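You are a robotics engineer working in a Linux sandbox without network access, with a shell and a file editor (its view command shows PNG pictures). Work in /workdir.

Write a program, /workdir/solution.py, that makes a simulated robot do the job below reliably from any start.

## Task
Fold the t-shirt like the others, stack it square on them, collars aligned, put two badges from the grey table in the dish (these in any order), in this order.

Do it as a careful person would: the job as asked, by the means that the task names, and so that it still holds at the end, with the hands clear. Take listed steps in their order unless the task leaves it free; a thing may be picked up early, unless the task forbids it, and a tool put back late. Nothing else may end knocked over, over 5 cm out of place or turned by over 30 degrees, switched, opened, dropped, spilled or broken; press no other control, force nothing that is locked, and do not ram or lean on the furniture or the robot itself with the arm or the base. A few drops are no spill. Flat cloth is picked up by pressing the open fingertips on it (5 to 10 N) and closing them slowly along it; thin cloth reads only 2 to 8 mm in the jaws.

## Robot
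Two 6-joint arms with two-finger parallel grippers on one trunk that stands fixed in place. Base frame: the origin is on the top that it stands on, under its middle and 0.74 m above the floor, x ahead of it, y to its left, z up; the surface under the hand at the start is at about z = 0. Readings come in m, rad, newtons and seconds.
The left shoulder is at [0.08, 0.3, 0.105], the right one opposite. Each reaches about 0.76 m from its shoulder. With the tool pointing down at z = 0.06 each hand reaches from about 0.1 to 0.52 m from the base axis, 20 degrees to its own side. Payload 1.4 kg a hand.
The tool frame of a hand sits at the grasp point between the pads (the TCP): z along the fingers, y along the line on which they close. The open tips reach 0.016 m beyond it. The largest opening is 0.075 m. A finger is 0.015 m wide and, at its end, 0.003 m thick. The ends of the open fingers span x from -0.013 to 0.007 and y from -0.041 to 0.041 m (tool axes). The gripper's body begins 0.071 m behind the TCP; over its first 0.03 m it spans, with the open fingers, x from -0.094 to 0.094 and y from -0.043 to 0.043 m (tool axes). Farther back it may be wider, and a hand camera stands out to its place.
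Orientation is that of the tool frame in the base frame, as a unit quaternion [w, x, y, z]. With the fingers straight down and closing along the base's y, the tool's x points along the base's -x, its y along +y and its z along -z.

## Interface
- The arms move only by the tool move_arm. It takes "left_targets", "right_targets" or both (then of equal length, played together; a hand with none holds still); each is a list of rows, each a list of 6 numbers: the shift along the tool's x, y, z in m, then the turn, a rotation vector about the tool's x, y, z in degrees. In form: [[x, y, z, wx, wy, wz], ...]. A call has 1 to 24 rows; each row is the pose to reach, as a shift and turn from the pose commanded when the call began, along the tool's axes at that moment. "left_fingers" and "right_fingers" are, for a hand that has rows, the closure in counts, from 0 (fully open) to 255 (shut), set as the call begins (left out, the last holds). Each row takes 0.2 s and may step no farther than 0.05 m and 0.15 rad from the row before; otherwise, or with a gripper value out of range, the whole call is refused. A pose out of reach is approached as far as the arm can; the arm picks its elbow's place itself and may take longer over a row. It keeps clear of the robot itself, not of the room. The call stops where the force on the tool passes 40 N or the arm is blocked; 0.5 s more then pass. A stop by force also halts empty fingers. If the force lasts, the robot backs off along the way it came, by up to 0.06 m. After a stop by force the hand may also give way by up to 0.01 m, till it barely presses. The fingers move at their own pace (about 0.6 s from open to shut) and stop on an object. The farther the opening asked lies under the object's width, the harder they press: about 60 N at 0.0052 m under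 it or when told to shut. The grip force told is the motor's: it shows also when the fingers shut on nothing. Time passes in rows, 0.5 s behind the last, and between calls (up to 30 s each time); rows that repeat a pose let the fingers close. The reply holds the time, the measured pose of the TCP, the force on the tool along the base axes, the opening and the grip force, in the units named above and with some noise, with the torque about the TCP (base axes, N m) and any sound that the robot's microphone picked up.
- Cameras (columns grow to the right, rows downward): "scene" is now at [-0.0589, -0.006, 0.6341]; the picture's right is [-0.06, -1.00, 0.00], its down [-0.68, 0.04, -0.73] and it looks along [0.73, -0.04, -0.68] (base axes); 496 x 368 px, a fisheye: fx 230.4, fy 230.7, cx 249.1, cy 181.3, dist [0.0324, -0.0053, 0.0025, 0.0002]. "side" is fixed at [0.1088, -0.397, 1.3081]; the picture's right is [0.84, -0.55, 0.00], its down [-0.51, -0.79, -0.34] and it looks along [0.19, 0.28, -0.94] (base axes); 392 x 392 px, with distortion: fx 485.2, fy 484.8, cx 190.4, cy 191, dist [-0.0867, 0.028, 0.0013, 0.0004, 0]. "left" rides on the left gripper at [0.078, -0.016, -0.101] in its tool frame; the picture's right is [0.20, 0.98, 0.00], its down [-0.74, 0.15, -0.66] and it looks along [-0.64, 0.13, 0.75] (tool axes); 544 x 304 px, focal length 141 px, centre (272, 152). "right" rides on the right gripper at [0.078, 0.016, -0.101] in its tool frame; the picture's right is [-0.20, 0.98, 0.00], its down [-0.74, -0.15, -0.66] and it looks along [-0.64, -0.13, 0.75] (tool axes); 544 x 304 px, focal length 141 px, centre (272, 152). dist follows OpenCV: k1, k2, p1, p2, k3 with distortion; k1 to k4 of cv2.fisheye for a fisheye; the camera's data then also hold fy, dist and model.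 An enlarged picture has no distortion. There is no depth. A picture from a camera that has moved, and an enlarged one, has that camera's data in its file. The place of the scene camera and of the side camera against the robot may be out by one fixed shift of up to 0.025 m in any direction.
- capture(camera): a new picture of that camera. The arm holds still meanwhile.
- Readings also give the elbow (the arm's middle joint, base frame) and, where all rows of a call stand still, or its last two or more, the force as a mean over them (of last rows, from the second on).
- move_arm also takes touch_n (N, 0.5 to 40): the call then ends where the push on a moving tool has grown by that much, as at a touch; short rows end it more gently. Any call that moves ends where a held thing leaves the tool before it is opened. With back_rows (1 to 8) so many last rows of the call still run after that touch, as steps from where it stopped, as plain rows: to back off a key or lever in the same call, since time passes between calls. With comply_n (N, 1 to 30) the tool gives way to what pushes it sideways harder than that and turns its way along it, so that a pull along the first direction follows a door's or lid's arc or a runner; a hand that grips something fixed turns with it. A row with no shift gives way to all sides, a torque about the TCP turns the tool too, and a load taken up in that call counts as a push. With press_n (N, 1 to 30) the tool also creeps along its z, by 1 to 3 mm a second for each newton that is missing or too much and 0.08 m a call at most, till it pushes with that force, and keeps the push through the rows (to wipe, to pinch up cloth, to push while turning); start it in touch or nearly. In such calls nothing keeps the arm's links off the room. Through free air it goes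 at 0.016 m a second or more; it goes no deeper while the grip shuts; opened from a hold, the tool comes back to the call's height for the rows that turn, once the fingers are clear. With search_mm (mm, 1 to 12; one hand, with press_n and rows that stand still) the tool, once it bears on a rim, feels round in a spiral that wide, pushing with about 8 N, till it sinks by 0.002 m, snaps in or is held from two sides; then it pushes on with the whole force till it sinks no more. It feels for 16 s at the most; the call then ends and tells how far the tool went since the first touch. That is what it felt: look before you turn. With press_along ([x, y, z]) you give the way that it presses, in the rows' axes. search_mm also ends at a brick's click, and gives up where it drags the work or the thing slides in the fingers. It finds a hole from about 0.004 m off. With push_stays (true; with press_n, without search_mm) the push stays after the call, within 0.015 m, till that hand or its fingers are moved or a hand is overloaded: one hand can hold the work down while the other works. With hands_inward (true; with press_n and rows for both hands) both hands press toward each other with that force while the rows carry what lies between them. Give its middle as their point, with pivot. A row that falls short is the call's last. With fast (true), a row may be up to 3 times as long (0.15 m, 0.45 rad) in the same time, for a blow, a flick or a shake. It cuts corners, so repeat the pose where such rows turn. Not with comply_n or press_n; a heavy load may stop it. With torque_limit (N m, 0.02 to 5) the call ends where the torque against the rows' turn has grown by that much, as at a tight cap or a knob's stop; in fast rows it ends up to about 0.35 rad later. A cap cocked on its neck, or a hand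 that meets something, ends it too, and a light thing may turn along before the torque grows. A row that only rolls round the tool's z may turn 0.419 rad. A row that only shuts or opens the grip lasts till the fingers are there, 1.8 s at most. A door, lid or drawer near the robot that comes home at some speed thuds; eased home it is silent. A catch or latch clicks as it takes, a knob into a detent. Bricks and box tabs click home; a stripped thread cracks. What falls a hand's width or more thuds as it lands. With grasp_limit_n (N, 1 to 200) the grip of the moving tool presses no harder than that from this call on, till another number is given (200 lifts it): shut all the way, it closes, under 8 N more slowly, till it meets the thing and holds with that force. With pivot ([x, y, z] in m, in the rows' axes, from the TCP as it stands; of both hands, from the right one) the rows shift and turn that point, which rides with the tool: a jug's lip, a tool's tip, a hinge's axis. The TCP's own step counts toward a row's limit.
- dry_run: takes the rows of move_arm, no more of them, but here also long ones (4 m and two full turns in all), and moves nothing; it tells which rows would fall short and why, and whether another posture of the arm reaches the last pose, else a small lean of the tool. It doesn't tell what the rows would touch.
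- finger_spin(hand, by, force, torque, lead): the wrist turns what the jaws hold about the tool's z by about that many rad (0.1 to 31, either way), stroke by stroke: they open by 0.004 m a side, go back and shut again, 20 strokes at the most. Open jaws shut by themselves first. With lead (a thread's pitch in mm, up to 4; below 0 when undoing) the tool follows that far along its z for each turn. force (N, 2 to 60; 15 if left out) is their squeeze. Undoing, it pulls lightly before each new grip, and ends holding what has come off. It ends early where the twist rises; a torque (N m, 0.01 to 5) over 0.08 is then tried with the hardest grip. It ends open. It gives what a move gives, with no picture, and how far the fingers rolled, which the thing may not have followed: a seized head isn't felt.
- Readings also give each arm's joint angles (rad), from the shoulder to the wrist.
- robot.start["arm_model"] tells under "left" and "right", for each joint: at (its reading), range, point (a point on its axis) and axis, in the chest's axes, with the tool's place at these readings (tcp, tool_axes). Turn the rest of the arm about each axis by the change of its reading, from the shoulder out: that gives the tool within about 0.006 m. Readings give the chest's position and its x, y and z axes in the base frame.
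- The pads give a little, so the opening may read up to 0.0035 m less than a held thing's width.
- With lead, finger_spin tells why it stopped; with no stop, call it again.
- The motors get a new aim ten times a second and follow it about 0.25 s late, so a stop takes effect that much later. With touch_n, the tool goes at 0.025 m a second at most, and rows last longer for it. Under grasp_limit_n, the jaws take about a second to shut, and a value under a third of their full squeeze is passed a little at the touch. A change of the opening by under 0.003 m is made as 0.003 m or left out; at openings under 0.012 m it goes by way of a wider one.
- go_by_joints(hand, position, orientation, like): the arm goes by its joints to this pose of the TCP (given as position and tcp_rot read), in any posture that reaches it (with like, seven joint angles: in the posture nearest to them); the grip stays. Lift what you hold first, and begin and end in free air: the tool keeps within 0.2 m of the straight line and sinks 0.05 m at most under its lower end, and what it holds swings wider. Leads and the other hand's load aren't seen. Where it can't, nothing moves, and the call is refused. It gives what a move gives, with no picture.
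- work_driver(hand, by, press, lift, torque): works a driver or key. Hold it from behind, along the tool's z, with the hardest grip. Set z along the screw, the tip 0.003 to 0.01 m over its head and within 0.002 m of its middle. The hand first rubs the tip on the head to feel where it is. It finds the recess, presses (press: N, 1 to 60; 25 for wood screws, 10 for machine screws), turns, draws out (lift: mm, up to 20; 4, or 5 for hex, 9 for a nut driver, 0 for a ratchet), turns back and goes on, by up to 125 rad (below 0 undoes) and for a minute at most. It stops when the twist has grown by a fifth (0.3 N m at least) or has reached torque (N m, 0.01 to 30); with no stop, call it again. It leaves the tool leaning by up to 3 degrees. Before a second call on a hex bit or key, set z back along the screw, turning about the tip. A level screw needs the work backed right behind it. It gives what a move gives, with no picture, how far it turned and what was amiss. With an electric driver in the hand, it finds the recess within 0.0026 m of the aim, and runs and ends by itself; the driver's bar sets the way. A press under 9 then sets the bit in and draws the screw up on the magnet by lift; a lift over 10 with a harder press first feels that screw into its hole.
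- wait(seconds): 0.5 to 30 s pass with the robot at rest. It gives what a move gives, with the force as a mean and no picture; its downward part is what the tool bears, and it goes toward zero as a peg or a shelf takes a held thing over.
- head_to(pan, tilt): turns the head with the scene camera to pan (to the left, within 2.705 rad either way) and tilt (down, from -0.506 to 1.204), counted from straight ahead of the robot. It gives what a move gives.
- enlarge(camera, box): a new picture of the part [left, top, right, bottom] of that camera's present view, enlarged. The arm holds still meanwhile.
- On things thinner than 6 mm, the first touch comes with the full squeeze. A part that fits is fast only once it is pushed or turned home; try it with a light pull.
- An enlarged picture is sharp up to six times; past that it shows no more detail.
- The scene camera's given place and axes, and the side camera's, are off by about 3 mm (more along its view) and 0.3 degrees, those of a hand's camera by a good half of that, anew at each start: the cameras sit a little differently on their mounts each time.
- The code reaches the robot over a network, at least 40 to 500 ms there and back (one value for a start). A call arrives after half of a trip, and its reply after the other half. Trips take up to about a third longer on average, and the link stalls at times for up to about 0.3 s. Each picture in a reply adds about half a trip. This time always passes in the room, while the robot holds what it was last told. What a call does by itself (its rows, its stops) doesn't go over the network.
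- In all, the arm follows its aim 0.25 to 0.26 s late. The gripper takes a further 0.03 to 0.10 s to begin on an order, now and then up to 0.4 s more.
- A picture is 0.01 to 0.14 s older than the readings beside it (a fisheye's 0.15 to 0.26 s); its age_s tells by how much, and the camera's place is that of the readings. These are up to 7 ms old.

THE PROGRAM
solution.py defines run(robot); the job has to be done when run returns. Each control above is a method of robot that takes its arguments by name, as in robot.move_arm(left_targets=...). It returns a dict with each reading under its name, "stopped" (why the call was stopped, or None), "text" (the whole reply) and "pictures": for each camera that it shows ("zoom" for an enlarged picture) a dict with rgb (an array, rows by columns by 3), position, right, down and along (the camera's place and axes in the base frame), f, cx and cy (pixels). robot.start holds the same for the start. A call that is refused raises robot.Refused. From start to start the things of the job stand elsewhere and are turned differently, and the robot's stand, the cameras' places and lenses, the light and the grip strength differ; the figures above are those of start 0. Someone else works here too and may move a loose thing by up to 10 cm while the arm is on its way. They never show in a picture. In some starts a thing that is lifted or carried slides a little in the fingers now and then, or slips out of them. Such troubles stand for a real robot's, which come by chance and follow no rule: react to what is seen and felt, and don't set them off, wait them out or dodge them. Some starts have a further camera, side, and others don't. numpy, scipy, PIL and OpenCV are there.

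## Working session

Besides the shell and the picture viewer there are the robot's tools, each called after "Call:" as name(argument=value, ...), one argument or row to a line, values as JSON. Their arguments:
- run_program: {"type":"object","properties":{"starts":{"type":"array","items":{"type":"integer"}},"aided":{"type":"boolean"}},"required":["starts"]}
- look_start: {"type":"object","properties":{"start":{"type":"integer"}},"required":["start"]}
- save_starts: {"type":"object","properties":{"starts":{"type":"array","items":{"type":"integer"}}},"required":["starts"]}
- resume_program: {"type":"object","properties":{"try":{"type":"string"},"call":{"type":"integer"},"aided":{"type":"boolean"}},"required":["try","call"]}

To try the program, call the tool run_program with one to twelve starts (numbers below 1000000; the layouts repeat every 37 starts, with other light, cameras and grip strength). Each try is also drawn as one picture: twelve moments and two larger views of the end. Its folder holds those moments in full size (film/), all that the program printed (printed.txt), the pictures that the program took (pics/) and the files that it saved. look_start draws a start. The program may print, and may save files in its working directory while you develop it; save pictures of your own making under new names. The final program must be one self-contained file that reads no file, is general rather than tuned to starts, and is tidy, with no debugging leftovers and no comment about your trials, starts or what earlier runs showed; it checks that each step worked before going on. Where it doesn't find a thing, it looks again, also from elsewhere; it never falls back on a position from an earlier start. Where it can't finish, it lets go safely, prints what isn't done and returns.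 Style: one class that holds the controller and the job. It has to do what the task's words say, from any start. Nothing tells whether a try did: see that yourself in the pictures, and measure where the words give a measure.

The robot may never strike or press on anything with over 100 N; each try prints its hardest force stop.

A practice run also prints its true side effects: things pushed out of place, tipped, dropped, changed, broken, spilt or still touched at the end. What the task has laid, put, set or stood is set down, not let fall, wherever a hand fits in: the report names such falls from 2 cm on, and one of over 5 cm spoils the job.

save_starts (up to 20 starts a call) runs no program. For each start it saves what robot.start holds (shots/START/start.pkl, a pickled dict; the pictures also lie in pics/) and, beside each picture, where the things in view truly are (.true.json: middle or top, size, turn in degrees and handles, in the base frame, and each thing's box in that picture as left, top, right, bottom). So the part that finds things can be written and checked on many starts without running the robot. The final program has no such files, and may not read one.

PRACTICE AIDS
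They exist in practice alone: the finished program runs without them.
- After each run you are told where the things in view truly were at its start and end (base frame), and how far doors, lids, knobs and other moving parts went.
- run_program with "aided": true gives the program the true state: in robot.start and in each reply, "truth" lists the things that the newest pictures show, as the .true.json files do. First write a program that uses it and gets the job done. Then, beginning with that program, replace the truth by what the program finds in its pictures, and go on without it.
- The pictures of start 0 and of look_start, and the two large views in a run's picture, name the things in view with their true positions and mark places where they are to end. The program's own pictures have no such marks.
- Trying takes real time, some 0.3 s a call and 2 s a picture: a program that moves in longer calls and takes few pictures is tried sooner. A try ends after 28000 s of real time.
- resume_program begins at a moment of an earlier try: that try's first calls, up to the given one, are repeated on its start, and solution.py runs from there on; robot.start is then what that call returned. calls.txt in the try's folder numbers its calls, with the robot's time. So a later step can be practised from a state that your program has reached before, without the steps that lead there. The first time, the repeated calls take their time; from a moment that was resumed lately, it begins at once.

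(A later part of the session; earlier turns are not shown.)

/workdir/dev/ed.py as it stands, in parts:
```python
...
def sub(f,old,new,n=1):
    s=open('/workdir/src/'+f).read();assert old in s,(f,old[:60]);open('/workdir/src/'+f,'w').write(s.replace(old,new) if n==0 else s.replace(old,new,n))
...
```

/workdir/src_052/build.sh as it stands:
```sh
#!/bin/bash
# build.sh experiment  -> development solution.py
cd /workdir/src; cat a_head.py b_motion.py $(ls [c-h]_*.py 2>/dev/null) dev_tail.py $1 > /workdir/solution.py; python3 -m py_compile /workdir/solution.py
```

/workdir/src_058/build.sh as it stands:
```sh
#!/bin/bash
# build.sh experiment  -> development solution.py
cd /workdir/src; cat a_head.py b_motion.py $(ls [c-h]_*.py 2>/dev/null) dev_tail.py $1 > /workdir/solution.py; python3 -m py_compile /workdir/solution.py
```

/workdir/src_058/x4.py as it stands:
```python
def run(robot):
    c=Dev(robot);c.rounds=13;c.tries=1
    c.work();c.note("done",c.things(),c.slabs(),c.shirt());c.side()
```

```bash
cd /workdir; cat src/h_fold.py src/f_cloth.py
```

```text
    # ---------------------------------------------------------------- folding

    def swing(self, hand, pose, spot, goal, twist, lean):
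        """The grip at a spot of the shirt's side, and the arc that turns it over to a goal."""
        side = SIDE[hand]
        spot, goal = on_table(pose, np.array([spot, goal]) * [1, side])
        hold = np.r_[spot, pose[2] - side * twist + np.pi / 2]
        point, rotation = self.table_grip(hand, hold, 0.0, hold[2] - np.pi / 2 - self.azimuth(hand, hold))
        shift, rise = at_height(goal - spot, 0.006), 0.012 + 0.3 * distance(spot, goal)
        return [self.reachable(hand, point + shift * (1 - np.cos(angle)) / 2 + rise * np.sin(angle) * Z,
                               about(heading(pose[2]), side * lean * angle / np.pi) @ rotation)
                for angle in np.linspace(0, np.pi, 7)]

    def turn_over(self, hand, pose, local, station):
        """Pinch the shirt's side at a station along it, or a little farther out, and turn it over the fold line.

        The hem's corner is turned over a line that runs to the armpit, so as not to drag the sleeve along.
        """
        hem = np.percentile(local[:, 0], 1)
        armpit = local[np.argmax(local[:, 1] - (np.abs(local[:, 0] - 0.215) > 0.01))]
        for farther, twist, lean in itertools.product((0.0, 0.02, 0.04), (0.0, 0.45), (0.4, 0.1)):
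            along = station + farther
            spot = np.array([along, np.max(local[np.abs(local[:, 0] - along) < 0.006, 1], initial=0.1) - 0.011])
            across = min(2 * fold_line(along) + 0.008 - spot[1], spot[1] - 0.05)
            if station < 0.09 and spot[1] > 0.115:
                normal = heading(bearing(armpit - [hem, 0.066]) + np.pi / 2)[:2]
                along, across = spot - 2 * max((spot - armpit) @ normal, 0.028) * normal
            with contextlib.suppress(RuntimeError):
                arc = self.swing(hand, pose, spot, [along, across], twist, lean)
                if self.feasible({hand: self.route(hand, arc[0], height=0.12) + arc[1:]}):
                    self.note('turn', hand, spot, along, across, farther, twist, lean)
                    break
                self.note('no turn', farther, twist, lean, self.state['text'][-170:])
        else:
            raise RuntimeError("the hand cannot reach the shirt's side")
        self.pinch({hand: arc[0]}, opening=0.036)
        self.move({hand: arc[1:]}, speed=0.15)
        self.release([hand], back=0.025)

    def fold_sides(self, pose):
        """Turn the hem's corners and the sleeves of the flat shirt over, and then whatever still stands out."""
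        sleeve, hem, waist = (0.26, 0.45), (-0.05, 0.09), (0.09, 0.26)
        cloth = None
        for ((low, high), leeway), hand in itertools.product(
                ((hem, 0.012), (sleeve, 0.012), (sleeve, 0.035), (hem, 0.035), (waist, 0.033)), HANDS[::-1]):
            if cloth is None:
                cloth = in_frame(pose, GRID[self.look_at_shirt()["cloth"]])
                self.note('profile', [np.percentile(cloth[np.abs(cloth[:, 0] - u) < 0.01, 1], [1, 99]).round(3).tolist() for u in (0.05, 0.12, 0.2, 0.28, 0.36) if np.any(np.abs(cloth[:, 0] - u) < 0.01)], self.shirt(), self.calls)
            local = cloth * [1, SIDE[hand]]
            beyond = local[(local[:, 1] > fold_line(local[:, 0]) + leeway) & (local[:, 0] > low) & (local[:, 0] < high)]
            if len(beyond) > 40:
                station = (beyond[np.argmax(beyond @ [0.4, 1]), 0] - 0.004 if low > 0.2 else
                           beyond[:, 0].mean() if low > 0 else beyond[:, 0].min() + 0.035)
                self.turn_over(hand, pose, local, station)
                cloth = None

    def look_at_strip(self):
        """Pose (middle, yaw), length and width of the shirt with its sides folded."""
        middle, yaw, length, width = self.measure_folded(self.look_at_shirt(0.008)["cloth"])
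        self.note('strip', middle, yaw, length, width, self.calls)
        if length < 0.3 or width > 0.235:
            raise RuntimeError("the shirt does not lie as a strip")
        return np.r_[middle[:2], yaw], length, width

    def pull_strip(self):
        """Draw the strip toward the robot by its hem, if its shoulders hang over the table's edge."""
        strip, length, _ = self.look_at_strip()
        hem = on_table(strip, [0.012 - length / 2, 0])
        way = min(hem[0] + 0.425 - self.table_far, hem[0] - 0.095)
        if way > 0.02:
            self.pinch({"right": self.table_grip("right", np.r_[hem, strip[2]], 0.5)})
            self.move({"right": [self.shifted("right", 0.008 * Z - way * heading(strip[2]))]}, speed=0.1)
            self.release(["right"])

    def fold_in_half(self):
        """Lift the shoulders of the folded strip and lay them over its hem."""
        strip, length, width = self.look_at_strip()
        middle, yaw, along = at_height(strip, 0), strip[2], heading(strip[2])
        edge = middle + min(length / 2 - 0.018, (self.table_far - 0.018 - middle[0]) / along[0]) * along
        span = min(width, 0.19) - 0.035
        self.pinch(self.corner_grips(edge + (TIPS + 0.002) * Z, yaw, span, (0.7, 0.7)))
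        span += 0.008
        self.carry_cloth([self.corner_grips(edge + z * Z, yaw, span, (0.6, 0.6), forward)
                          for z, forward in ((0.12, 0.3), (0.25, 0.7))])
        lying = in_frame(strip, GRID[self.see_shirt(0.008)["cloth"]])
        hem = np.percentile(lying[:, 0], 0.5)
        aside = np.mean(np.percentile(lying[lying[:, 0] < hem + 0.07, 1], [2, 98]))
        self.note('hem', hem, aside)
        end = at_height(on_table(strip, [hem + length - 0.436, aside]), 0)
        self.carry_cloth([self.corner_grips(end + ahead * along + z * Z, yaw, span, (lean, lean), forward)
                          for ahead, z, lean, forward in ((0.17, 0.2, 0.5, 0.9), (0.07, 0.125, 0.45, 1.0), (0.0, 0.06, 0.4, 1.0))])
        self.release(back=0.03)

    def look_at_package(self):
        """Pose, length and width of the folded shirt and the pose of its print, if it is folded like the others."""
        view = self.look_at_shirt(0.012)
        middle, yaw, length, width = self.measure_folded(view["cloth"])
        pose, mark = np.r_[middle[:2], yaw], print_pose(view, view["cloth"])
        local = in_frame(pose, GRID[view["cloth"]])
        stations = np.arange(0.045 - length / 2, length / 2 - 0.01, 0.01)
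        sides = np.array([np.abs(np.percentile(local[np.abs(local[:, 0] - along) < 0.006, 1], [0, 100])) for along in stations])
        bulge = np.max(sides.max(0) - np.median(sides, axis=0))
        fill, (ahead, aside, skew) = area(view["cloth"]) / length / width, relative(pose, mark)
        self.note('package', pose, length, width, 'fill', fill, 'bulge', bulge, 'letters', ahead + length / 2, aside, skew, area(view["stripes"]), area(view["letters"]), self.shirt(), self.calls)
        if not (0.19 < length < 0.26 and 0.15 < width < 0.22 and fill > 0.85 and abs(aside) < 0.03 and bulge < 0.03):
            raise RuntimeError("the shirt is not folded neatly")
        return pose, length, width, mark

    def stack(self):
        """Lift the folded shirt by the corners of its fold and draw it onto the pile."""
        pose, length, width, mark = self.look_at_package()
        yaw, inset, span, leans = pose[2], 0.018, width - 0.036, (0.2, 0.7)
        edge = at_height(pose, 0) + (length / 2 - inset) * heading(yaw)
        self.pinch(self.corner_grips(edge + (TIPS + 0.002) * Z, yaw, span, leans), opening=0.05)
        span += 0.008
        self.carry_cloth([self.corner_grips(edge - back * heading(yaw) + z * Z, yaw, span, leans, forward)
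                          for back, z, forward in ((0.01, 0.1, 0.1), (0.06, 0.19, 0.3), (0.12, 0.3, 0.5))])
        self.keep('hang', self.close_up([[0.3, y, z] for y in (-0.2, 0.35) for z in (0, 0.4)]))

        def over_pile(ahead, z, forward):
            spot = at_height(self.pile, PILE[2] + z) + ahead * heading(self.pile[2])
            return self.corner_grips(spot, self.pile[2], span, leans, forward)

        near, far = -PILE[0] / 2 - PILE_MARGIN, length / 2 - inset - 0.016
        self.carry_cloth([over_pile(near - 0.015, 0.24, 0.5), over_pile(near - 0.015, 0.19, 0.4)])
        self.keep('hang', self.close_up([[0.3, y, z] for y in (0.0, 0.45) for z in (0, 0.35)]))
        self.stacked = True
        self.carry_cloth([over_pile(near + 0.06, 0.155, 0.3), over_pile(near + 0.14, 0.095, 0.1)], speed=0.12)
        self.carry_cloth([over_pile(far, TIPS + 0.008, 0.0)], speed=0.07)
        self.note('laid', self.info('left'), self.info('right'))
        self.release(back=0.02)
        self.check_stack(relative(mark, pose))

    def check_stack(self, middle):
        """See that the shirt, whose middle lies so against its print, is square on the pile, with nothing hanging down."""
        self.park()
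        picture = self.keep('stack', self.close_up(rectangle(self.pile, 0, 0.4, 0.4) + 0.05 * Z))
        size = (*PILE[:2], PILE[2] + PACKAGE_HEIGHT)
        bounds = box_shadow(picture["position"], self.pile, size, PILE_MARGIN + 0.02)
        stray = solid(colours(picture, level(0))["cloth"], 0.004) & ~bounds & (GRID[..., 0] < self.table_far + 0.08)
        mark = print_pose(colours(picture, level(size[2])), filled(rectangle(self.pile, 0, 0.3, 0.3)))
        self.pile_by_print = relative(mark, self.pile)
        offset = relative(self.pile, compose(mark, middle))
        self.note('stacked', area(stray), offset, self.pile, self.slabs(), self.shirt(), [t['centre'] for t in self.true('yellow t-shirt')])
        if area(stray) > 0.002 or np.any(np.abs(offset) > [0.04, 0.04, 0.3]):
            raise RuntimeError("the shirt does not lie square on the pile")

    def unstack(self):
        """Take the shirt off the pile again."""
        self.park()
        try:
            self.see_shirt(0.004)
        except RuntimeError:
            self.cloth_middle = self.pile[:2]
            self.pinch({"left": self.aimed("left", at_height(self.pile, PILE[2] + TIPS + 0.008))})
            self.move({"left": [self.aimed("left", at_height(self.pile, 0.42), 0.7)]})
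            self.let_go()
        else:
            self.draw_out(GRID[self.see_shirt(0.004)["cloth"]])
        self.stacked, self.pile_by_print = False, None

    # ---------------------------------------------------------------- the job

    def make_room(self):
        """Slide the pile aside if the spread shirt would reach it."""
        pile = self.look_at_pile()
        spread = morph(shirt_shape(np.array([self.hem_line() - 0.02, self.middle, 0.0])), cv2.MORPH_DILATE, 0.025)
        if area(spread & filled(rectangle(pile, pile[2], *np.add(PILE[:2], 2 * PILE_MARGIN)))) > 0.001:
            goal = np.array([0.28, min(self.middle + 0.335, self.table_left - 0.19), 0.0])
            self.shift_pile(goal, [0.035, 0.022, 0.25], np.zeros_like(spread))

    def fetch_pile(self):
        """Slide the pile to where both hands reach over it."""
        package = self.look_at_shirt(0.012)["cloth"]
        goal = np.array([0.39, np.clip(GRID[package][:, 1].max() + 0.14, 0.24, 0.3), -0.08])
        self.shift_pile(goal, [0.028, 0.045, 0.3], morph(package, cv2.MORPH_DILATE, 0.015))

    def return_pile(self):
        if self.pile_home is not None:
            self.shift_pile(self.pile_home, [0.025, 0.025, 0.25], np.zeros(GRID.shape[:2], bool))

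    def attempt(self, step, *arguments, tries=3):
        """Carry out a step; after a failure let go and begin it again."""
        for remaining in reversed(range(tries)):
            try:
                return step(*arguments)
            except RuntimeError as error:
                print(f"{step.__name__}: {error}")
                self.note('FAIL', step.__name__, error)
                self.let_go()
                if not remaining:
                    raise

    def fold_and_stack(self):
        if self.stacked:
            self.attempt(self.unstack)
        self.attempt(self.make_room)
        self.attempt(self.clear_table)
        pose = self.unfold()
        self.note('unfolded', self.calls)
        self.attempt(self.fold_sides, pose)
        self.attempt(self.pull_strip)
        self.attempt(self.fold_in_half, tries=2)
        self.look_at_package()
        self.attempt(self.fetch_pile)
        self.note('stacking', self.calls)
        self.attempt(self.stack, tries=2)

    def work(self):
        """Do the job, and tell what is left undone."""
        try:
            self.attempt(self.survey)
        except RuntimeError:
            print("Nothing is done: the table and the pile were not found.")
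            return
        for step, undone in ((self.fold_and_stack, "the shirt is not folded and stacked"),
                             (self.return_pile, "the pile is not back in its place"),
                             (self.return_dish, "the dish is not back in its place"),
                             (self.put_badges, "the two badges are not in the dish"),
                             (self.park, "the hands are not back at rest")):
            try:
                self.attempt(step, tries=self.tries if step == self.fold_and_stack else 3)
            except RuntimeError:
                print(f"Not done: {undone}.")

    # ---------------------------------------------------------------- handling cloth

    def look_at_shirt(self, z=0.004):
        self.park()
        return self.see_shirt(z)

    def see_shirt(self, z):
        """Map masks of the shirt and of its print at this height, and how strongly creases shade it."""
        picture = self.keep('shirt', self.close_up(rectangle([0.35, self.middle + 0.03], 0, 0.58, 0.76)))
        masks = colours(picture, level(z))
        camera = picture["position"] - z * Z
        cloth = masks["cloth"] & ~box_shadow(camera, self.pile, (*PILE[:2], PILE[2] - z), PILE_MARGIN)
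        parts = blobs(solid(cloth & (GRID[..., 0] < self.table_far + 0.03), 0.004))
        if not parts or area(parts[0]) < 0.008:
            raise RuntimeError("the shirt was not found")
        shade = np.log(sample(picture, level(z))[..., :2].sum(-1) + 5)
        relief = cv2.GaussianBlur(shade, (0, 0), 2) - cv2.GaussianBlur(shade, (0, 0), 8)
        inner = signed_depth(parts[0])
        self.cloth_middle = GRID[parts[0]].mean(0)
        return {**{name: mask & parts[0] for name, mask in masks.items()}, "cloth": parts[0],
                "creases": relief[inner > min(0.05, inner.max() / 2)].std()}

    def pinch(self, grips, opening=0.04):
        """Press the open fingertips on the cloth and close them; after a miss, harder and farther in."""
        self.travel({hand: self.shifted(hand, 0.05 * Z, pose) for hand, pose in grips.items()},
                    opening=opening, height=0.12)
        self.settle(grips)
        for push in 6, 10, 13:
            self.move({hand: [pose] for hand, pose in grips.items()}, speed=0.15)
            self.note('down', [(self.position(hand) - pose[0]).round(3).tolist() for hand, pose in grips.items()])
            if any(distance(self.position(hand), pose[0]) > 0.008 for hand, pose in grips.items()):
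                self.move({hand: [self.shifted(hand, 0.025 * Z, pose), pose] for hand, pose in grips.items()}, speed=0.12)
                self.note('again', [(self.position(hand) - pose[0]).round(3).tolist() for hand, pose in grips.items()])
            self.stay(grips, 5, press_n=push)
            self.stay(grips, 1, opening=0.0)
            self.note('pinch', *[self.info(hand) for hand in grips])
            grips = {hand: self.shifted(hand, 0.007 * unit(at_height(self.cloth_middle - pose[0][:2], 0)), pose)
                     for hand, pose in grips.items() if not 0.0012 < self.gap(hand) < 0.02}
            if not grips:
                return
            self.move({hand: [self.shifted(hand, 0.03 * Z, pose)] for hand, pose in grips.items()}, opening=opening)
        raise RuntimeError("the fingers caught no cloth")

    def holds(self, hand):
        return 0.0004 < self.gap(hand) < 0.02

    def check_hold(self, hands=HANDS):
        if not all(self.holds(hand) for hand in hands):
            raise RuntimeError("the cloth slipped out of the fingers")

    def release(self, hands=HANDS, back=0.0):
        """Let go and draw the fingers out of the cloth: straight up, or apart where the arms would meet."""
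        self.stay(hands, 1, opening=max(0.028, *map(self.gap, hands)))
        out = {hand: self.shifted(hand, -back * self.rotation(hand)[:, 2] + 0.005 * Z) for hand in hands}
        for aside in 0.0, 0.04:
            paths = {hand: [pose, self.shifted(hand, 0.07 * Z + SIDE[hand] * aside * Y, pose)] for hand, pose in out.items()}
            if self.clear(paths):
                break
        with contextlib.suppress(RuntimeError):
            self.move(paths, speed=BRISK)

    def corner_grips(self, middle, yaw, width, leans, forward=0.0):
        """Poses of both hands astride the two ends of an edge that lies across the yaw.

        The hands lean in from the sides to keep clear of each other, and may be tipped forward.
        """
        along, across = heading(yaw), heading(yaw + np.pi / 2)
        tip = about(across, -forward)
        return {hand: self.gripping(hand, middle + SIDE[hand] * width / 2 * across, tip @ along,
                                    tip @ (-SIDE[hand] * np.sin(lean) * across - np.cos(lean) * Z),
                                    SIDE[hand] * across - 0.3 * along) for hand, lean in zip(HANDS, leans)}

    def carry_cloth(self, poses, speed=0.15):
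        """Move both hands through pairs of poses, and check that they still hold the cloth."""
        self.move({hand: [pair[hand] for pair in poses] for hand in HANDS}, speed)
        self.check_hold()

    @staticmethod
    def measure_folded(mask):
        """Middle, yaw, length and width of a folded shirt that lies roughly along x."""
        points = GRID[mask]
        best = None
        for yaw in np.arange(-0.4, 0.4, 0.01):
            axes = about(Z, yaw)[:2, :2]
            low, high = np.percentile(points @ axes, [1, 99], axis=0)
            if best is None or np.prod(high - low) < np.prod(best[2]):
                best = at_height(axes @ (low + high) / 2, 0), yaw, high - low
        return best[0], best[1], *(best[2] / 0.98)
```

```bash
cd /workdir; cat src/g_unfold.py
```

```text
    # ---------------------------------------------------------------- unfolding

    def table_grip(self, hand, hold, least_tilt=0.0, roll=0.0):
        """The pose that best pinches cloth at a hold (x, y, closing direction), with the fingertips level."""
        point = np.array([min(hold[0], self.table_far - 0.018), hold[1], TIPS])
        rolls, tilts = np.reshape(np.meshgrid(np.arange(-1.9, 1.95, 0.1), np.arange(least_tilt, 0.75, 0.06)), (2, -1))
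        yaws = self.azimuth(hand, point) + rolls
        rotations = about(Z, yaws) @ about(Y, -tilts) @ DOWN
        margins = np.minimum(*(self.joints(hand, point + lift * Z, rotations)[1] for lift in (0, 0.05)))
        costs = tilts ** 2 + 0.7 * np.cos(yaws - hold[2]) ** 2 + 0.15 * (rolls - roll) ** 2
        for rotation in rotations[margins > 0.07][np.argsort(costs[margins > 0.07])]:
            if (self.off_base(hand, point, rotation) and self.wall_gap(hand, point, rotation) > 0.005
                    and not self.touches_pile(point, rotation)):
                return point - at_height(0.008 * rotation[:, 2], 0), rotation
        raise RuntimeError("the cloth lies out of the hand's reach")

    def approach(self, grips):
        return {hand: self.route(hand, grip, height=0.12) for hand, grip in grips.items()}

    def hem_line(self):
        """How near the robot the hem is laid, for the collar to stay on the table."""
        return float(np.clip(self.table_far - 0.42, 0.115, 0.155))

    def lay_ends(self, width, final):
        """Where the hands end when they lay down cloth that they hold this far apart."""
        edge = rectangle(self.pile, self.pile[2], *PILE[:2])[:, 1].min() - PILE_MARGIN
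        left = self.middle + width / 2
        if not final:
            left = min(max(left, 0.09), edge - 0.04)
        nearest = self.hem_line()
        radius = nearest + (0.01 if final else 0.02)
        ends = {}
        for hand, y in zip(HANDS, (left, left - width)):
            aside = min(abs(y - self.base(hand)[1]), radius)
            ends[hand] = np.array([max(0.06 + np.sqrt(radius ** 2 - aside ** 2), nearest), y, 0.0])
        if final:
            ends["left"][0] = ends["right"][0] = max(end[0] for end in ends.values())
        ends["right"] = ends["left"] + width * unit(ends["right"] - ends["left"])
        return ends

    def over_end(self, hand, end, z, yaws):
        """The pose at this height on the slope down which a hand lays cloth; with yaws, the hands keep these."""
        ahead = np.interp(z, [0.04, 0.05, 0.11, 0.38, 0.47], [0.0, 0.05, 0.145, 0.41, 0.43])
        point = np.array([min(end[0] + ahead, 0.6), end[1], z])
        low_pitch = np.interp(distance(point, self.base(hand)), [0.12, 0.2], [-0.1, 0.4])
        pitch = np.interp(z, [0.05, 0.11, 0.38], [low_pitch, 0.5, 0.9])
        roll = (yaws[hand] - self.azimuth(hand, point) if yaws else
                SIDE[hand] * np.interp(z, [0.04, 0.05, 0.11, 0.38], [0.7, 0.5, 0.2, 0.0]))
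        for twist in sorted(np.arange(-10, 11) * 0.1, key=abs):
            pose = self.aimed(hand, point, pitch, 0.0, roll + twist)
            if self.off_base(hand, *pose):
                break
        return pose

    def hanging(self, ends, yaws):
        """The poses in which the hands hold the cloth up before they lay it down."""
        points = {hand: end + [0.46 - (ends["left"][0] + ends["right"][0]) / 2, 0, 0.49] for hand, end in ends.items()}
        return {hand: self.aimed(hand, point, 0.9, 0.0, yaws[hand] - self.azimuth(hand, point) if yaws else 0.0)
                for hand, point in points.items()}

    def kept_yaws(self, grips):
        """The hands' yaws that leave the corners untwisted once the line between them lies across the table."""
        turn = wrap(np.pi / 2 - bearing(grips["left"][0] - grips["right"][0]))
        return {hand: SIDE[hand] * np.clip(SIDE[hand] * (self.azimuth(hand, point) + self.wrist_angles(hand, point, rotation)[2]
                                                         + turn), -1.7, -0.35) for hand, (point, rotation) in grips.items()}

    def lift_paths(self, grips, ends, yaws):
        """From two grips on the table up to where the cloth hangs between the hands."""
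        stations = []
        for poses in grips, self.hanging(ends, yaws):
            left, right = (poses[hand][0] for hand in HANDS)
            stations.append(np.r_[(left + right) / 2, wrap(bearing(left - right) - np.pi / 2), distance(left, right),
                                  np.ravel([self.wrist_angles(hand, *poses[hand]) for hand in HANDS])])
        paths = {hand: [self.shifted(hand, 0.07 * Z, grips[hand])] for hand in HANDS}
        for share, z in ((0.15, 0.2), (0.4, 0.33), (0.7, 0.43), (1.0, 0.49)):
            x, y, _, turn, width, *angles = stations[0] + (stations[1] - stations[0]) * share
            for hand, wrist in zip(HANDS, (angles[:3], angles[3:])):
                point = np.array([x, y, z]) + SIDE[hand] * width / 2 * heading(turn + np.pi / 2)
                paths[hand].append(self.aimed(hand, point, *wrist))
        return paths

    def plan_lay(self, left, right, final):
        """Grips by which the hands can take the cloth at these holds and lift it; None if they cannot."""
        turn = wrap(np.pi / 2 - bearing(left - right))
        if abs(turn) > 2.0 or distance(left, right) < 0.15:
            return None
        ends = self.lay_ends(max(distance(left, right), HEM_SPAN * final), final)
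        rolls = [np.clip(-SIDE[hand] * np.pi / 2 - turn - self.azimuth(hand, hold), -1.9, 1.9) if final else -0.6 * turn
                 for hand, hold in zip(HANDS, (left, right))]
        for tilts in (0.0, 0.0), (0.6, 0.0), (0.0, 0.6), (0.6, 0.6):
            try:
                grips = {hand: self.table_grip(hand, *choice) for hand, *choice in zip(HANDS, (left, right), tilts, rolls)}
            except RuntimeError:
                continue
            lifts = self.lift_paths(grips, ends, final and self.kept_yaws(grips))
            if self.feasible({hand: path + lifts[hand] for hand, path in self.approach(grips).items()}):
                return grips
            self.note('no', tilts, self.state['text'][-200:])
        return None

    def look_at_hanging(self):
        """How far the upper edge of the cloth sags between the hands, and whether it hangs open with its back in view."""
        left, right = (point + 0.012 * rotation[:, 2] for point, rotation in map(self.pose, HANDS))
        drops = np.arange(-0.05, 0.42, 0.003)
        points = np.linspace(left, right, 100) - drops[:, None, None] * Z
        masks = colours(self.keep('hang', self.close_up(np.r_[points[0], points[-1]])), points)
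        parts = blobs(morph(masks["cloth"], cv2.MORPH_OPEN, 0.004))
        if not parts:
            raise RuntimeError("no cloth hangs between the hands")
        sag = np.percentile(drops[np.argmax(parts[0][:, 25:75], axis=0)], 90)
        low = (drops > 0.22) & (drops < 0.37)
        return max(float(sag), 0.0), parts[0][low, 15:85].mean() > 0.85 and (masks["print"] & parts[0])[low].sum() < 60

    def hold_up(self, grips, yaws):
        """Lift the cloth by two grips and draw it taut; the hands' distance, and whether it faces the wrong way."""
        self.pinch(grips)
        width = max(distance(*map(self.position, HANDS)), HEM_SPAN * bool(yaws))
        self.note('yaws', yaws, [self.wrist_angles(hand, *grips[hand]).round(2).tolist() for hand in HANDS])
        self.move(self.lift_paths({hand: self.pose(hand) for hand in HANDS}, self.lay_ends(width, yaws), yaws), speed=BRISK)
        for _ in range(4):
            self.check_hold()
            sag, averted = self.look_at_hanging()
            taut = min(width + 0.65 * sag, 0.295 if yaws else 0.45)
            self.note('sag', width, sag, taut, averted)
            if taut < width + (0.008 if yaws else 0.02):
                break
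            width = taut
            self.carry_cloth([self.hanging(self.lay_ends(width, yaws), yaws)])
        return width, averted

    def lay_down(self, width, yaws):
        """Lay the hanging cloth down toward the robot; where the hands end."""
        ends = self.lay_ends(width, yaws)
        for _ in range(8):
            path = [{hand: self.over_end(hand, ends[hand], z, yaws) for hand in HANDS} for z in (0.47, 0.38, 0.11, 0.05, 0.032)]
            if self.feasible({hand: [pair[hand] for pair in path] for hand in HANDS}):
                break
            self.note('no end', self.state['text'][-200:])
            ends = {hand: end + 0.012 * X for hand, end in ends.items()}
        self.carry_cloth(path, speed=0.2)
        self.note('laid', self.info('left'), self.info('right'))
        self.release()
        return list(ends.values())

    def lay_sideways(self, width):
        """Lay the hanging hem down from near to far, where the hands can swap its corners; where the hands end."""
        path = [{hand: self.aimed(hand, middle + SIDE[hand] * width / 2 * heading(turn + np.pi / 2), pitch, 0.0,
                                  0.6 * (hand == "right")) for hand in HANDS} for *middle, turn, pitch in SIDEWAYS]
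        self.note('sideways', self.feasible({hand: [pair[hand] for pair in path] for hand in HANDS}), self.state['text'][-200:])
        self.carry_cloth(path, speed=0.2)
        self.release()
        return [point for point, _ in path[-1].values()]

    def lay(self, grips, kind, may_swap):
        """Lift the cloth and lay it down again: sideways, if it hangs by the hem and faces the wrong way."""
        yaws = self.kept_yaws(grips) if kind == "hem" else None
        width, averted = self.hold_up(grips, yaws)
        if yaws and may_swap and averted:
            return self.lay_sideways(width), "swap"
        return self.lay_down(width, yaws)[::-1 if kind == "new left" else 1], kind

    def draw_out(self, points):
        """Lift the cloth by the corner that stands out most and lay it down as a rope; where that corner lies."""
        reach = np.linalg.norm(points - self.base("right")[:2], axis=1)
        room = box_distance(self.pile, PILE, points)
        scores = np.linalg.norm(points - points.mean(0), axis=1) - 0.6 * points[:, 1]
        scores -= (room < 0.06) | (points[:, 0] > self.table_far)
        hand = "right" if np.any(reach < 0.58) else "left"
        if hand == "right":
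            scores -= (reach > 0.61) | (reach < 0.17)
        self.pinch({hand: self.table_grip(hand, hold_at(points, points[np.argmax(scores)]))})
        if hand == "left":
            self.let_go()
            return []
        far = np.array([min(0.46, self.table_far - 0.03), self.middle + 0.17, 0.0])
        end = np.array([0.26, self.middle - 0.25, 0.0])
        self.move({hand: [self.shifted(hand, 0.15 * Z), self.aimed(hand, at_height((self.position(hand) + far) / 2, 0.42), 0.8),
                          self.aimed(hand, far + 0.48 * Z, 1.0), self.aimed(hand, far + 0.1 * (end - far) + 0.39 * Z, 0.9),
                          self.aimed(hand, far + 0.85 * (end - far) + 0.08 * Z, 0.4),
                          self.aimed(hand, end + 0.04 * Z, 0.3)]}, speed=BRISK)
        self.check_hold([hand])
        self.release([hand])
        return [end]

    def let_go(self):
        """After a mishap: lower whatever cloth hangs from the hands to the table, open them and take them away."""
        hanging = [hand for hand in HANDS if self.holds(hand) and self.position(hand)[2] > 0.12]
        others = [hand for hand in HANDS if hand not in hanging]
        if others:
            with contextlib.suppress(RuntimeError):
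                self.release(others)
                self.travel({hand: self.waiting(hand, FRONT) for hand in others})
        if hanging:
            width = min(distance(*map(self.position, HANDS)), 0.3) if len(hanging) == 2 else 0.1
            with contextlib.suppress(RuntimeError):
                self.travel({hand: self.aimed(hand, [0.28, self.middle + SIDE[hand] * width / 2, 0.06], 0.6)
                             for hand in hanging}, speed=0.2, height=0.25)
            self.release(hanging)
        for hand in HANDS:
            with contextlib.suppress(RuntimeError):
                self.unlock(hand)

    @staticmethod
    def holds_by_hem(points, pose, length, face_up):
        """Choices of holds (left, right, kind) on a shirt whose hem lies at a pose, the best first.

        The first lays the hem near with the print down. The others bring it to where the hands take it so.
        """
        local = in_frame(pose, points)
        rim = local[(local[:, 0] < 0.02) & (np.abs(local[:, 1]) < length / 2 + 0.02)]
        hem, corners, sleeves = [], [], []
        for side in (-1, 1) if face_up else (1, -1):
            across = side * (np.max(side * rim[:, 1], initial=length / 2 - 0.02) - 0.012)
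            edge = np.min(local[np.abs(local[:, 1] - across) < 0.005, 0], initial=0.03)
            hem.append(np.r_[on_table(pose, [edge + 0.009, across]), pose[2]])
            corners.append(hold_at(points, corner_near(points, hem[-1], hem[-1][:2] - points.mean(0))))
            sleeves.append(hold_at(points, points[np.argmax(local @ [0.5, side] - (local[:, 0] < 0.7 * local[:, 0].max()))]))
        return [(*hem, "hem"), (*hem[::-1], "hem"), (*sleeves, "sleeves"),
                (corners[0], sleeves[0], "side"), (sleeves[1], corners[1], "side"), (*sleeves[::-1], "sleeves")]

    @staticmethod
    def holds_by_tips(points, ends):
        """Choices of holds on cloth that was just laid down: the newer held corner and the tip farthest away."""
        middle = points.mean(0) if len(ends) == 1 else np.mean(ends, axis=0)[:2]
        choices = []
        for end in ends[::-1]:
            corner = corner_near(points, end, end[:2] - middle)
            if len(ends) == 1:
                tip = points[np.argmax(np.linalg.norm(points - corner, axis=1))]
            else:
                tip = points[np.argmax(np.abs((points - middle) @ heading(bearing(ends[0] - ends[1]) + np.pi / 2)[:2]))]
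            old, new = hold_at(points, corner), hold_at(points, tip)
            choices += [(old, new, "new right"), (new, old, "new left")][::1 if corner[1] > tip[1] else -1]
        return choices

    def flat_pose(self, shirt):
        """The pose of a shirt that lies spread with its collar far, and how much of its hem is turned back; or None."""
        pose = centre_line(shirt, self.table_far)
        along, across = np.moveaxis(in_frame(pose, GRID), -1, 0)
        middle = shirt & (np.abs(across) < 0.12)
        turned = np.percentile(along[middle], 0.5) if middle.any() else 1.0
        core = (along > turned + 0.025) & (along < 0.385) & (GRID[..., 0] < self.table_far - 0.01)
        core &= np.abs(across) < np.interp(along, [0.3, 0.385], [0.135, 0.08])
        spread = morph(shirt_shape(pose), cv2.MORPH_DILATE, 0.025)
        self.note('flat?', pose, turned, turned < 0.3 and shirt[core].mean(), area(shirt & ~spread))
        if turned < 0.07 and core.any() and shirt[core].mean() > 0.985 and area(shirt & ~spread) < 0.002:
            return pose, turned
        return None

    def tucked(self, shirt, pose):
        """The area that is missing at the worse shoulder of the flat shirt."""
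        along, across = np.moveaxis(in_frame(pose, GRID), -1, 0)
        missing = shirt_shape(pose) & ~shirt & (along > 0.3) & (GRID[..., 0] < self.table_far)
        return max(area(missing & (np.abs(side * across - 0.122) < 0.042)) for side in SIDE.values())

    def spread_sleeves(self, shirt, pose):
        """Pinch both cuffs and draw them apart, to bring out a shoulder that lies tucked under."""
        grips, shifts = {}, {}
        for hand in HANDS:
            local = in_frame(pose, GRID[shirt]) * [1, SIDE[hand]]
            outward = local @ [0.15, 1] - (local[:, 0] < 0.19)
            cuff = local[outward > outward.max() - 0.018].mean(0)
            goal = [np.clip(cuff[0], 0.265, 0.3), np.interp(cuff[0], [0.22, 0.29], [0.205, 0.24])]
            self.note('cuff', hand, cuff, goal)
            cuff, goal = on_table(pose, np.array([cuff, goal]) * [1, SIDE[hand]])
            grips[hand] = self.table_grip(hand, np.r_[cuff, pose[2]], 0.0, -SIDE[hand] * np.pi / 2)
            shifts[hand] = at_height(goal - cuff, 0.01)
        self.pinch(grips, opening=0.032)
        self.move({hand: [self.shifted(hand, 0.2 * shifts[hand] + 0.012 * Z), self.shifted(hand, shifts[hand])]
                   for hand in HANDS}, speed=0.06)
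        self.note('spread', self.info('left'), self.info('right'))
        self.release()

    def look_at_laid(self):
        """The view and the flat pose of a shirt that was laid by its hem, after its shoulders are brought out."""
        for remaining in 2, 1, 0:
            view = self.look_at_shirt()
            flat = self.flat_pose(view["cloth"])
            self.note('tucked', flat and self.tucked(view["cloth"], flat[0]) * 1e4)
            if not (remaining and flat and area(view["print"]) < 0.0008 and self.tucked(view["cloth"], flat[0]) > 0.0012):
                break
            try:
                self.spread_sleeves(view["cloth"], flat[0])
            except RuntimeError as error:
                self.note('trouble', error)
                self.let_go()
        return view, flat

    def next_holds(self, view, flat, ends, laid):
        """Choices of holds for the next lay, from what shows of the shirt and how it was laid last."""
        points, face_up = GRID[view["cloth"]], area(view["stripes"]) > 0.0005
        hem = find_hem(view["cloth"], ends)
        choices = []
        if flat:
            choices = self.holds_by_hem(points, compose(flat[0], flat[1] * X), 2 * HALF_SHIRT[0, 1], face_up)[2:]
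        elif laid[-1:] == ["swap"]:
            edge = np.r_[np.mean(ends, axis=0)[:2], bearing(ends[0] - ends[1]) + np.pi / 2]
            choices = self.holds_by_hem(points, edge, HEM_SPAN, False)
        elif laid[-1:] == ["hem"] and area(view["cloth"]) > 0.1 and not (hem and hem[0][0] < self.table_far - 0.02):
            choices = self.holds_by_hem(points, np.r_[np.mean(ends, axis=0)[:2], 0], HEM_SPAN, face_up)[2:]
        elif hem:
            covered = abs(wrap(hem[0][2] - np.pi)) < 0.8 and area(view["print"]) < 0.0005
            choices = self.holds_by_hem(points, *hem, face_up or covered)
        choices = [choice for choice in choices if laid[-2:] != 2 * [choice[2]] and laid[-1:] != ["failed " + choice[2]]]
        if ends and not (len(laid) > 4 and all(kind.startswith("new") for kind in laid[-5:])):
            choices += self.holds_by_tips(points, ends)
        return choices

    def unfold(self):
        """Lay the shirt down by ever better corners, till it lies flat and face down with its hem near; its pose."""
        ends, laid = [], []
        for _ in range(self.rounds):
            view, flat = self.look_at_laid() if laid[-1:] == ["hem"] else (self.look_at_shirt(), None)
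            self.note('seen', area(view["cloth"]), area(view["print"]), area(view["stripes"]), view["creases"])
            if flat and area(view["print"]) < 0.0008:
                (pose, turned), leeway = flat, max(laid.count("hem") - 2, 0)
                placed = abs(pose[2]) < 0.2 and abs(pose[1] - self.middle) < 0.05 and pose[0] < min(0.21, self.table_far - 0.345)
                if (placed and view["creases"] < 0.045 + 0.008 * leeway and turned < 0.035 + 0.01 * leeway
                        and self.tucked(view["cloth"], pose) < 0.0018):
                    return pose
            kind = "rope"
            try:
                for left, right, kind in self.next_holds(view, flat, ends, laid):
                    grips = self.plan_lay(left, right, kind == "hem")
                    self.note('pair', left, right, kind, grips is not None, self.calls)
                    if grips:
                        ends, kind = self.lay(grips, kind, laid[-1:] != ["swap"])
                        break
                else:
                    kind = "rope"
                    ends = self.draw_out(GRID[view["cloth"]])
            except RuntimeError as error:
                self.note('trouble', error)
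                self.let_go()
                ends, kind = [], "failed " + kind
            laid.append(kind)
        raise RuntimeError("the shirt could not be laid flat")
```

```bash
cd /workdir/dev; python3 - <<'E'
from ed import *
sub('h_fold.py','if not (0.19 < length < 0.26 and 0.15 < width < 0.22 and fill > 0.85 and abs(aside) < 0.03 and bulge < 0.03):','if not (0.203 < length < 0.25 and 0.165 < width < 0.207 and fill > 0.91 and abs(aside) < 0.02 and bulge < 0.018):')
sub('h_fold.py','np.any(np.abs(offset) > [0.04, 0.04, 0.3])','np.any(np.abs(offset) > [0.025, 0.022, 0.15])')
E
cd ..; src/build.sh x4.py; cat src/dev_tail.py
```

```text
import time, pickle
class Dev(ShirtJob):
    def __init__(self,robot):
        super().__init__(robot);self.t0=time.time();self.n=0
        if 'left_position' not in self.state: self.call('wait',seconds=0.5)
        self.calls=0
    def call(self,control,**a):
        self.calls=getattr(self,'calls',0)+1
        return super().call(control,**a)
    def note(self,*a):
        a=[np.round(x,3).tolist() if isinstance(x,(np.ndarray,float,np.floating)) else x for x in a]
        with open('log.txt','a') as f: print('[%5.0f|%5.0f|%3d]'%(self.state['time_s'],time.time()-self.t0,self.calls),*a,file=f)
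    def info(self,h):
        s=self.state;r=self.real(h)
        return '%s p%s f%s gap%.4f'%(h[0],self.position(h).round(3).tolist(),s[r+'_force'],s[r+'_finger_gap'])
    def true(self,name): return [t for t in self.state.get('truth',[]) if t['name']==name]
    def memory(self): return {k:v for k,v in self.__dict__.items() if k not in('robot','state','t0','n','calls')}
    def keep(self,tag,pic,**extra):
        self.n+=1
        cv2.imwrite('k%02d_%s.jpg'%(self.n,tag),pic['rgb'][:,:,::-1],[1,92])
        pickle.dump((dict(pic),{k:v for k,v in self.state.items() if k!='pictures'},self.memory(),extra),open('k%02d_%s.pkl'%(self.n,tag),'wb'))
        return pic
    def side(self):
        try: self.keep('side',self.placed(self.call('capture',camera='side')['pictures']['side'],0))
        except RuntimeError: pass
    def slabs(self):
        T=sorted(self.true('folded yellow t-shirt'),key=lambda t:t['centre'][2]);m=self.mirror
        return [(t['centre'][0],m*t['centre'][1],round(m*float(wrap(np.radians(t['yaw']-90))),2)) for t in T]
    def shirt(self):
        T=self.true('yellow t-shirt')
        return T and (np.array(T[0]['own_corners']+[T[0]['neck']])*[1,self.mirror,1]).round(2).tolist()
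    def things(self):
        m=self.mirror
        return [(t['name'][0],t['centre'][0],m*t['centre'][1],t['centre'][2],round(m*float(wrap(np.radians(t['yaw']))),2)) for t in self.true('dish')+self.true('badge')]
```

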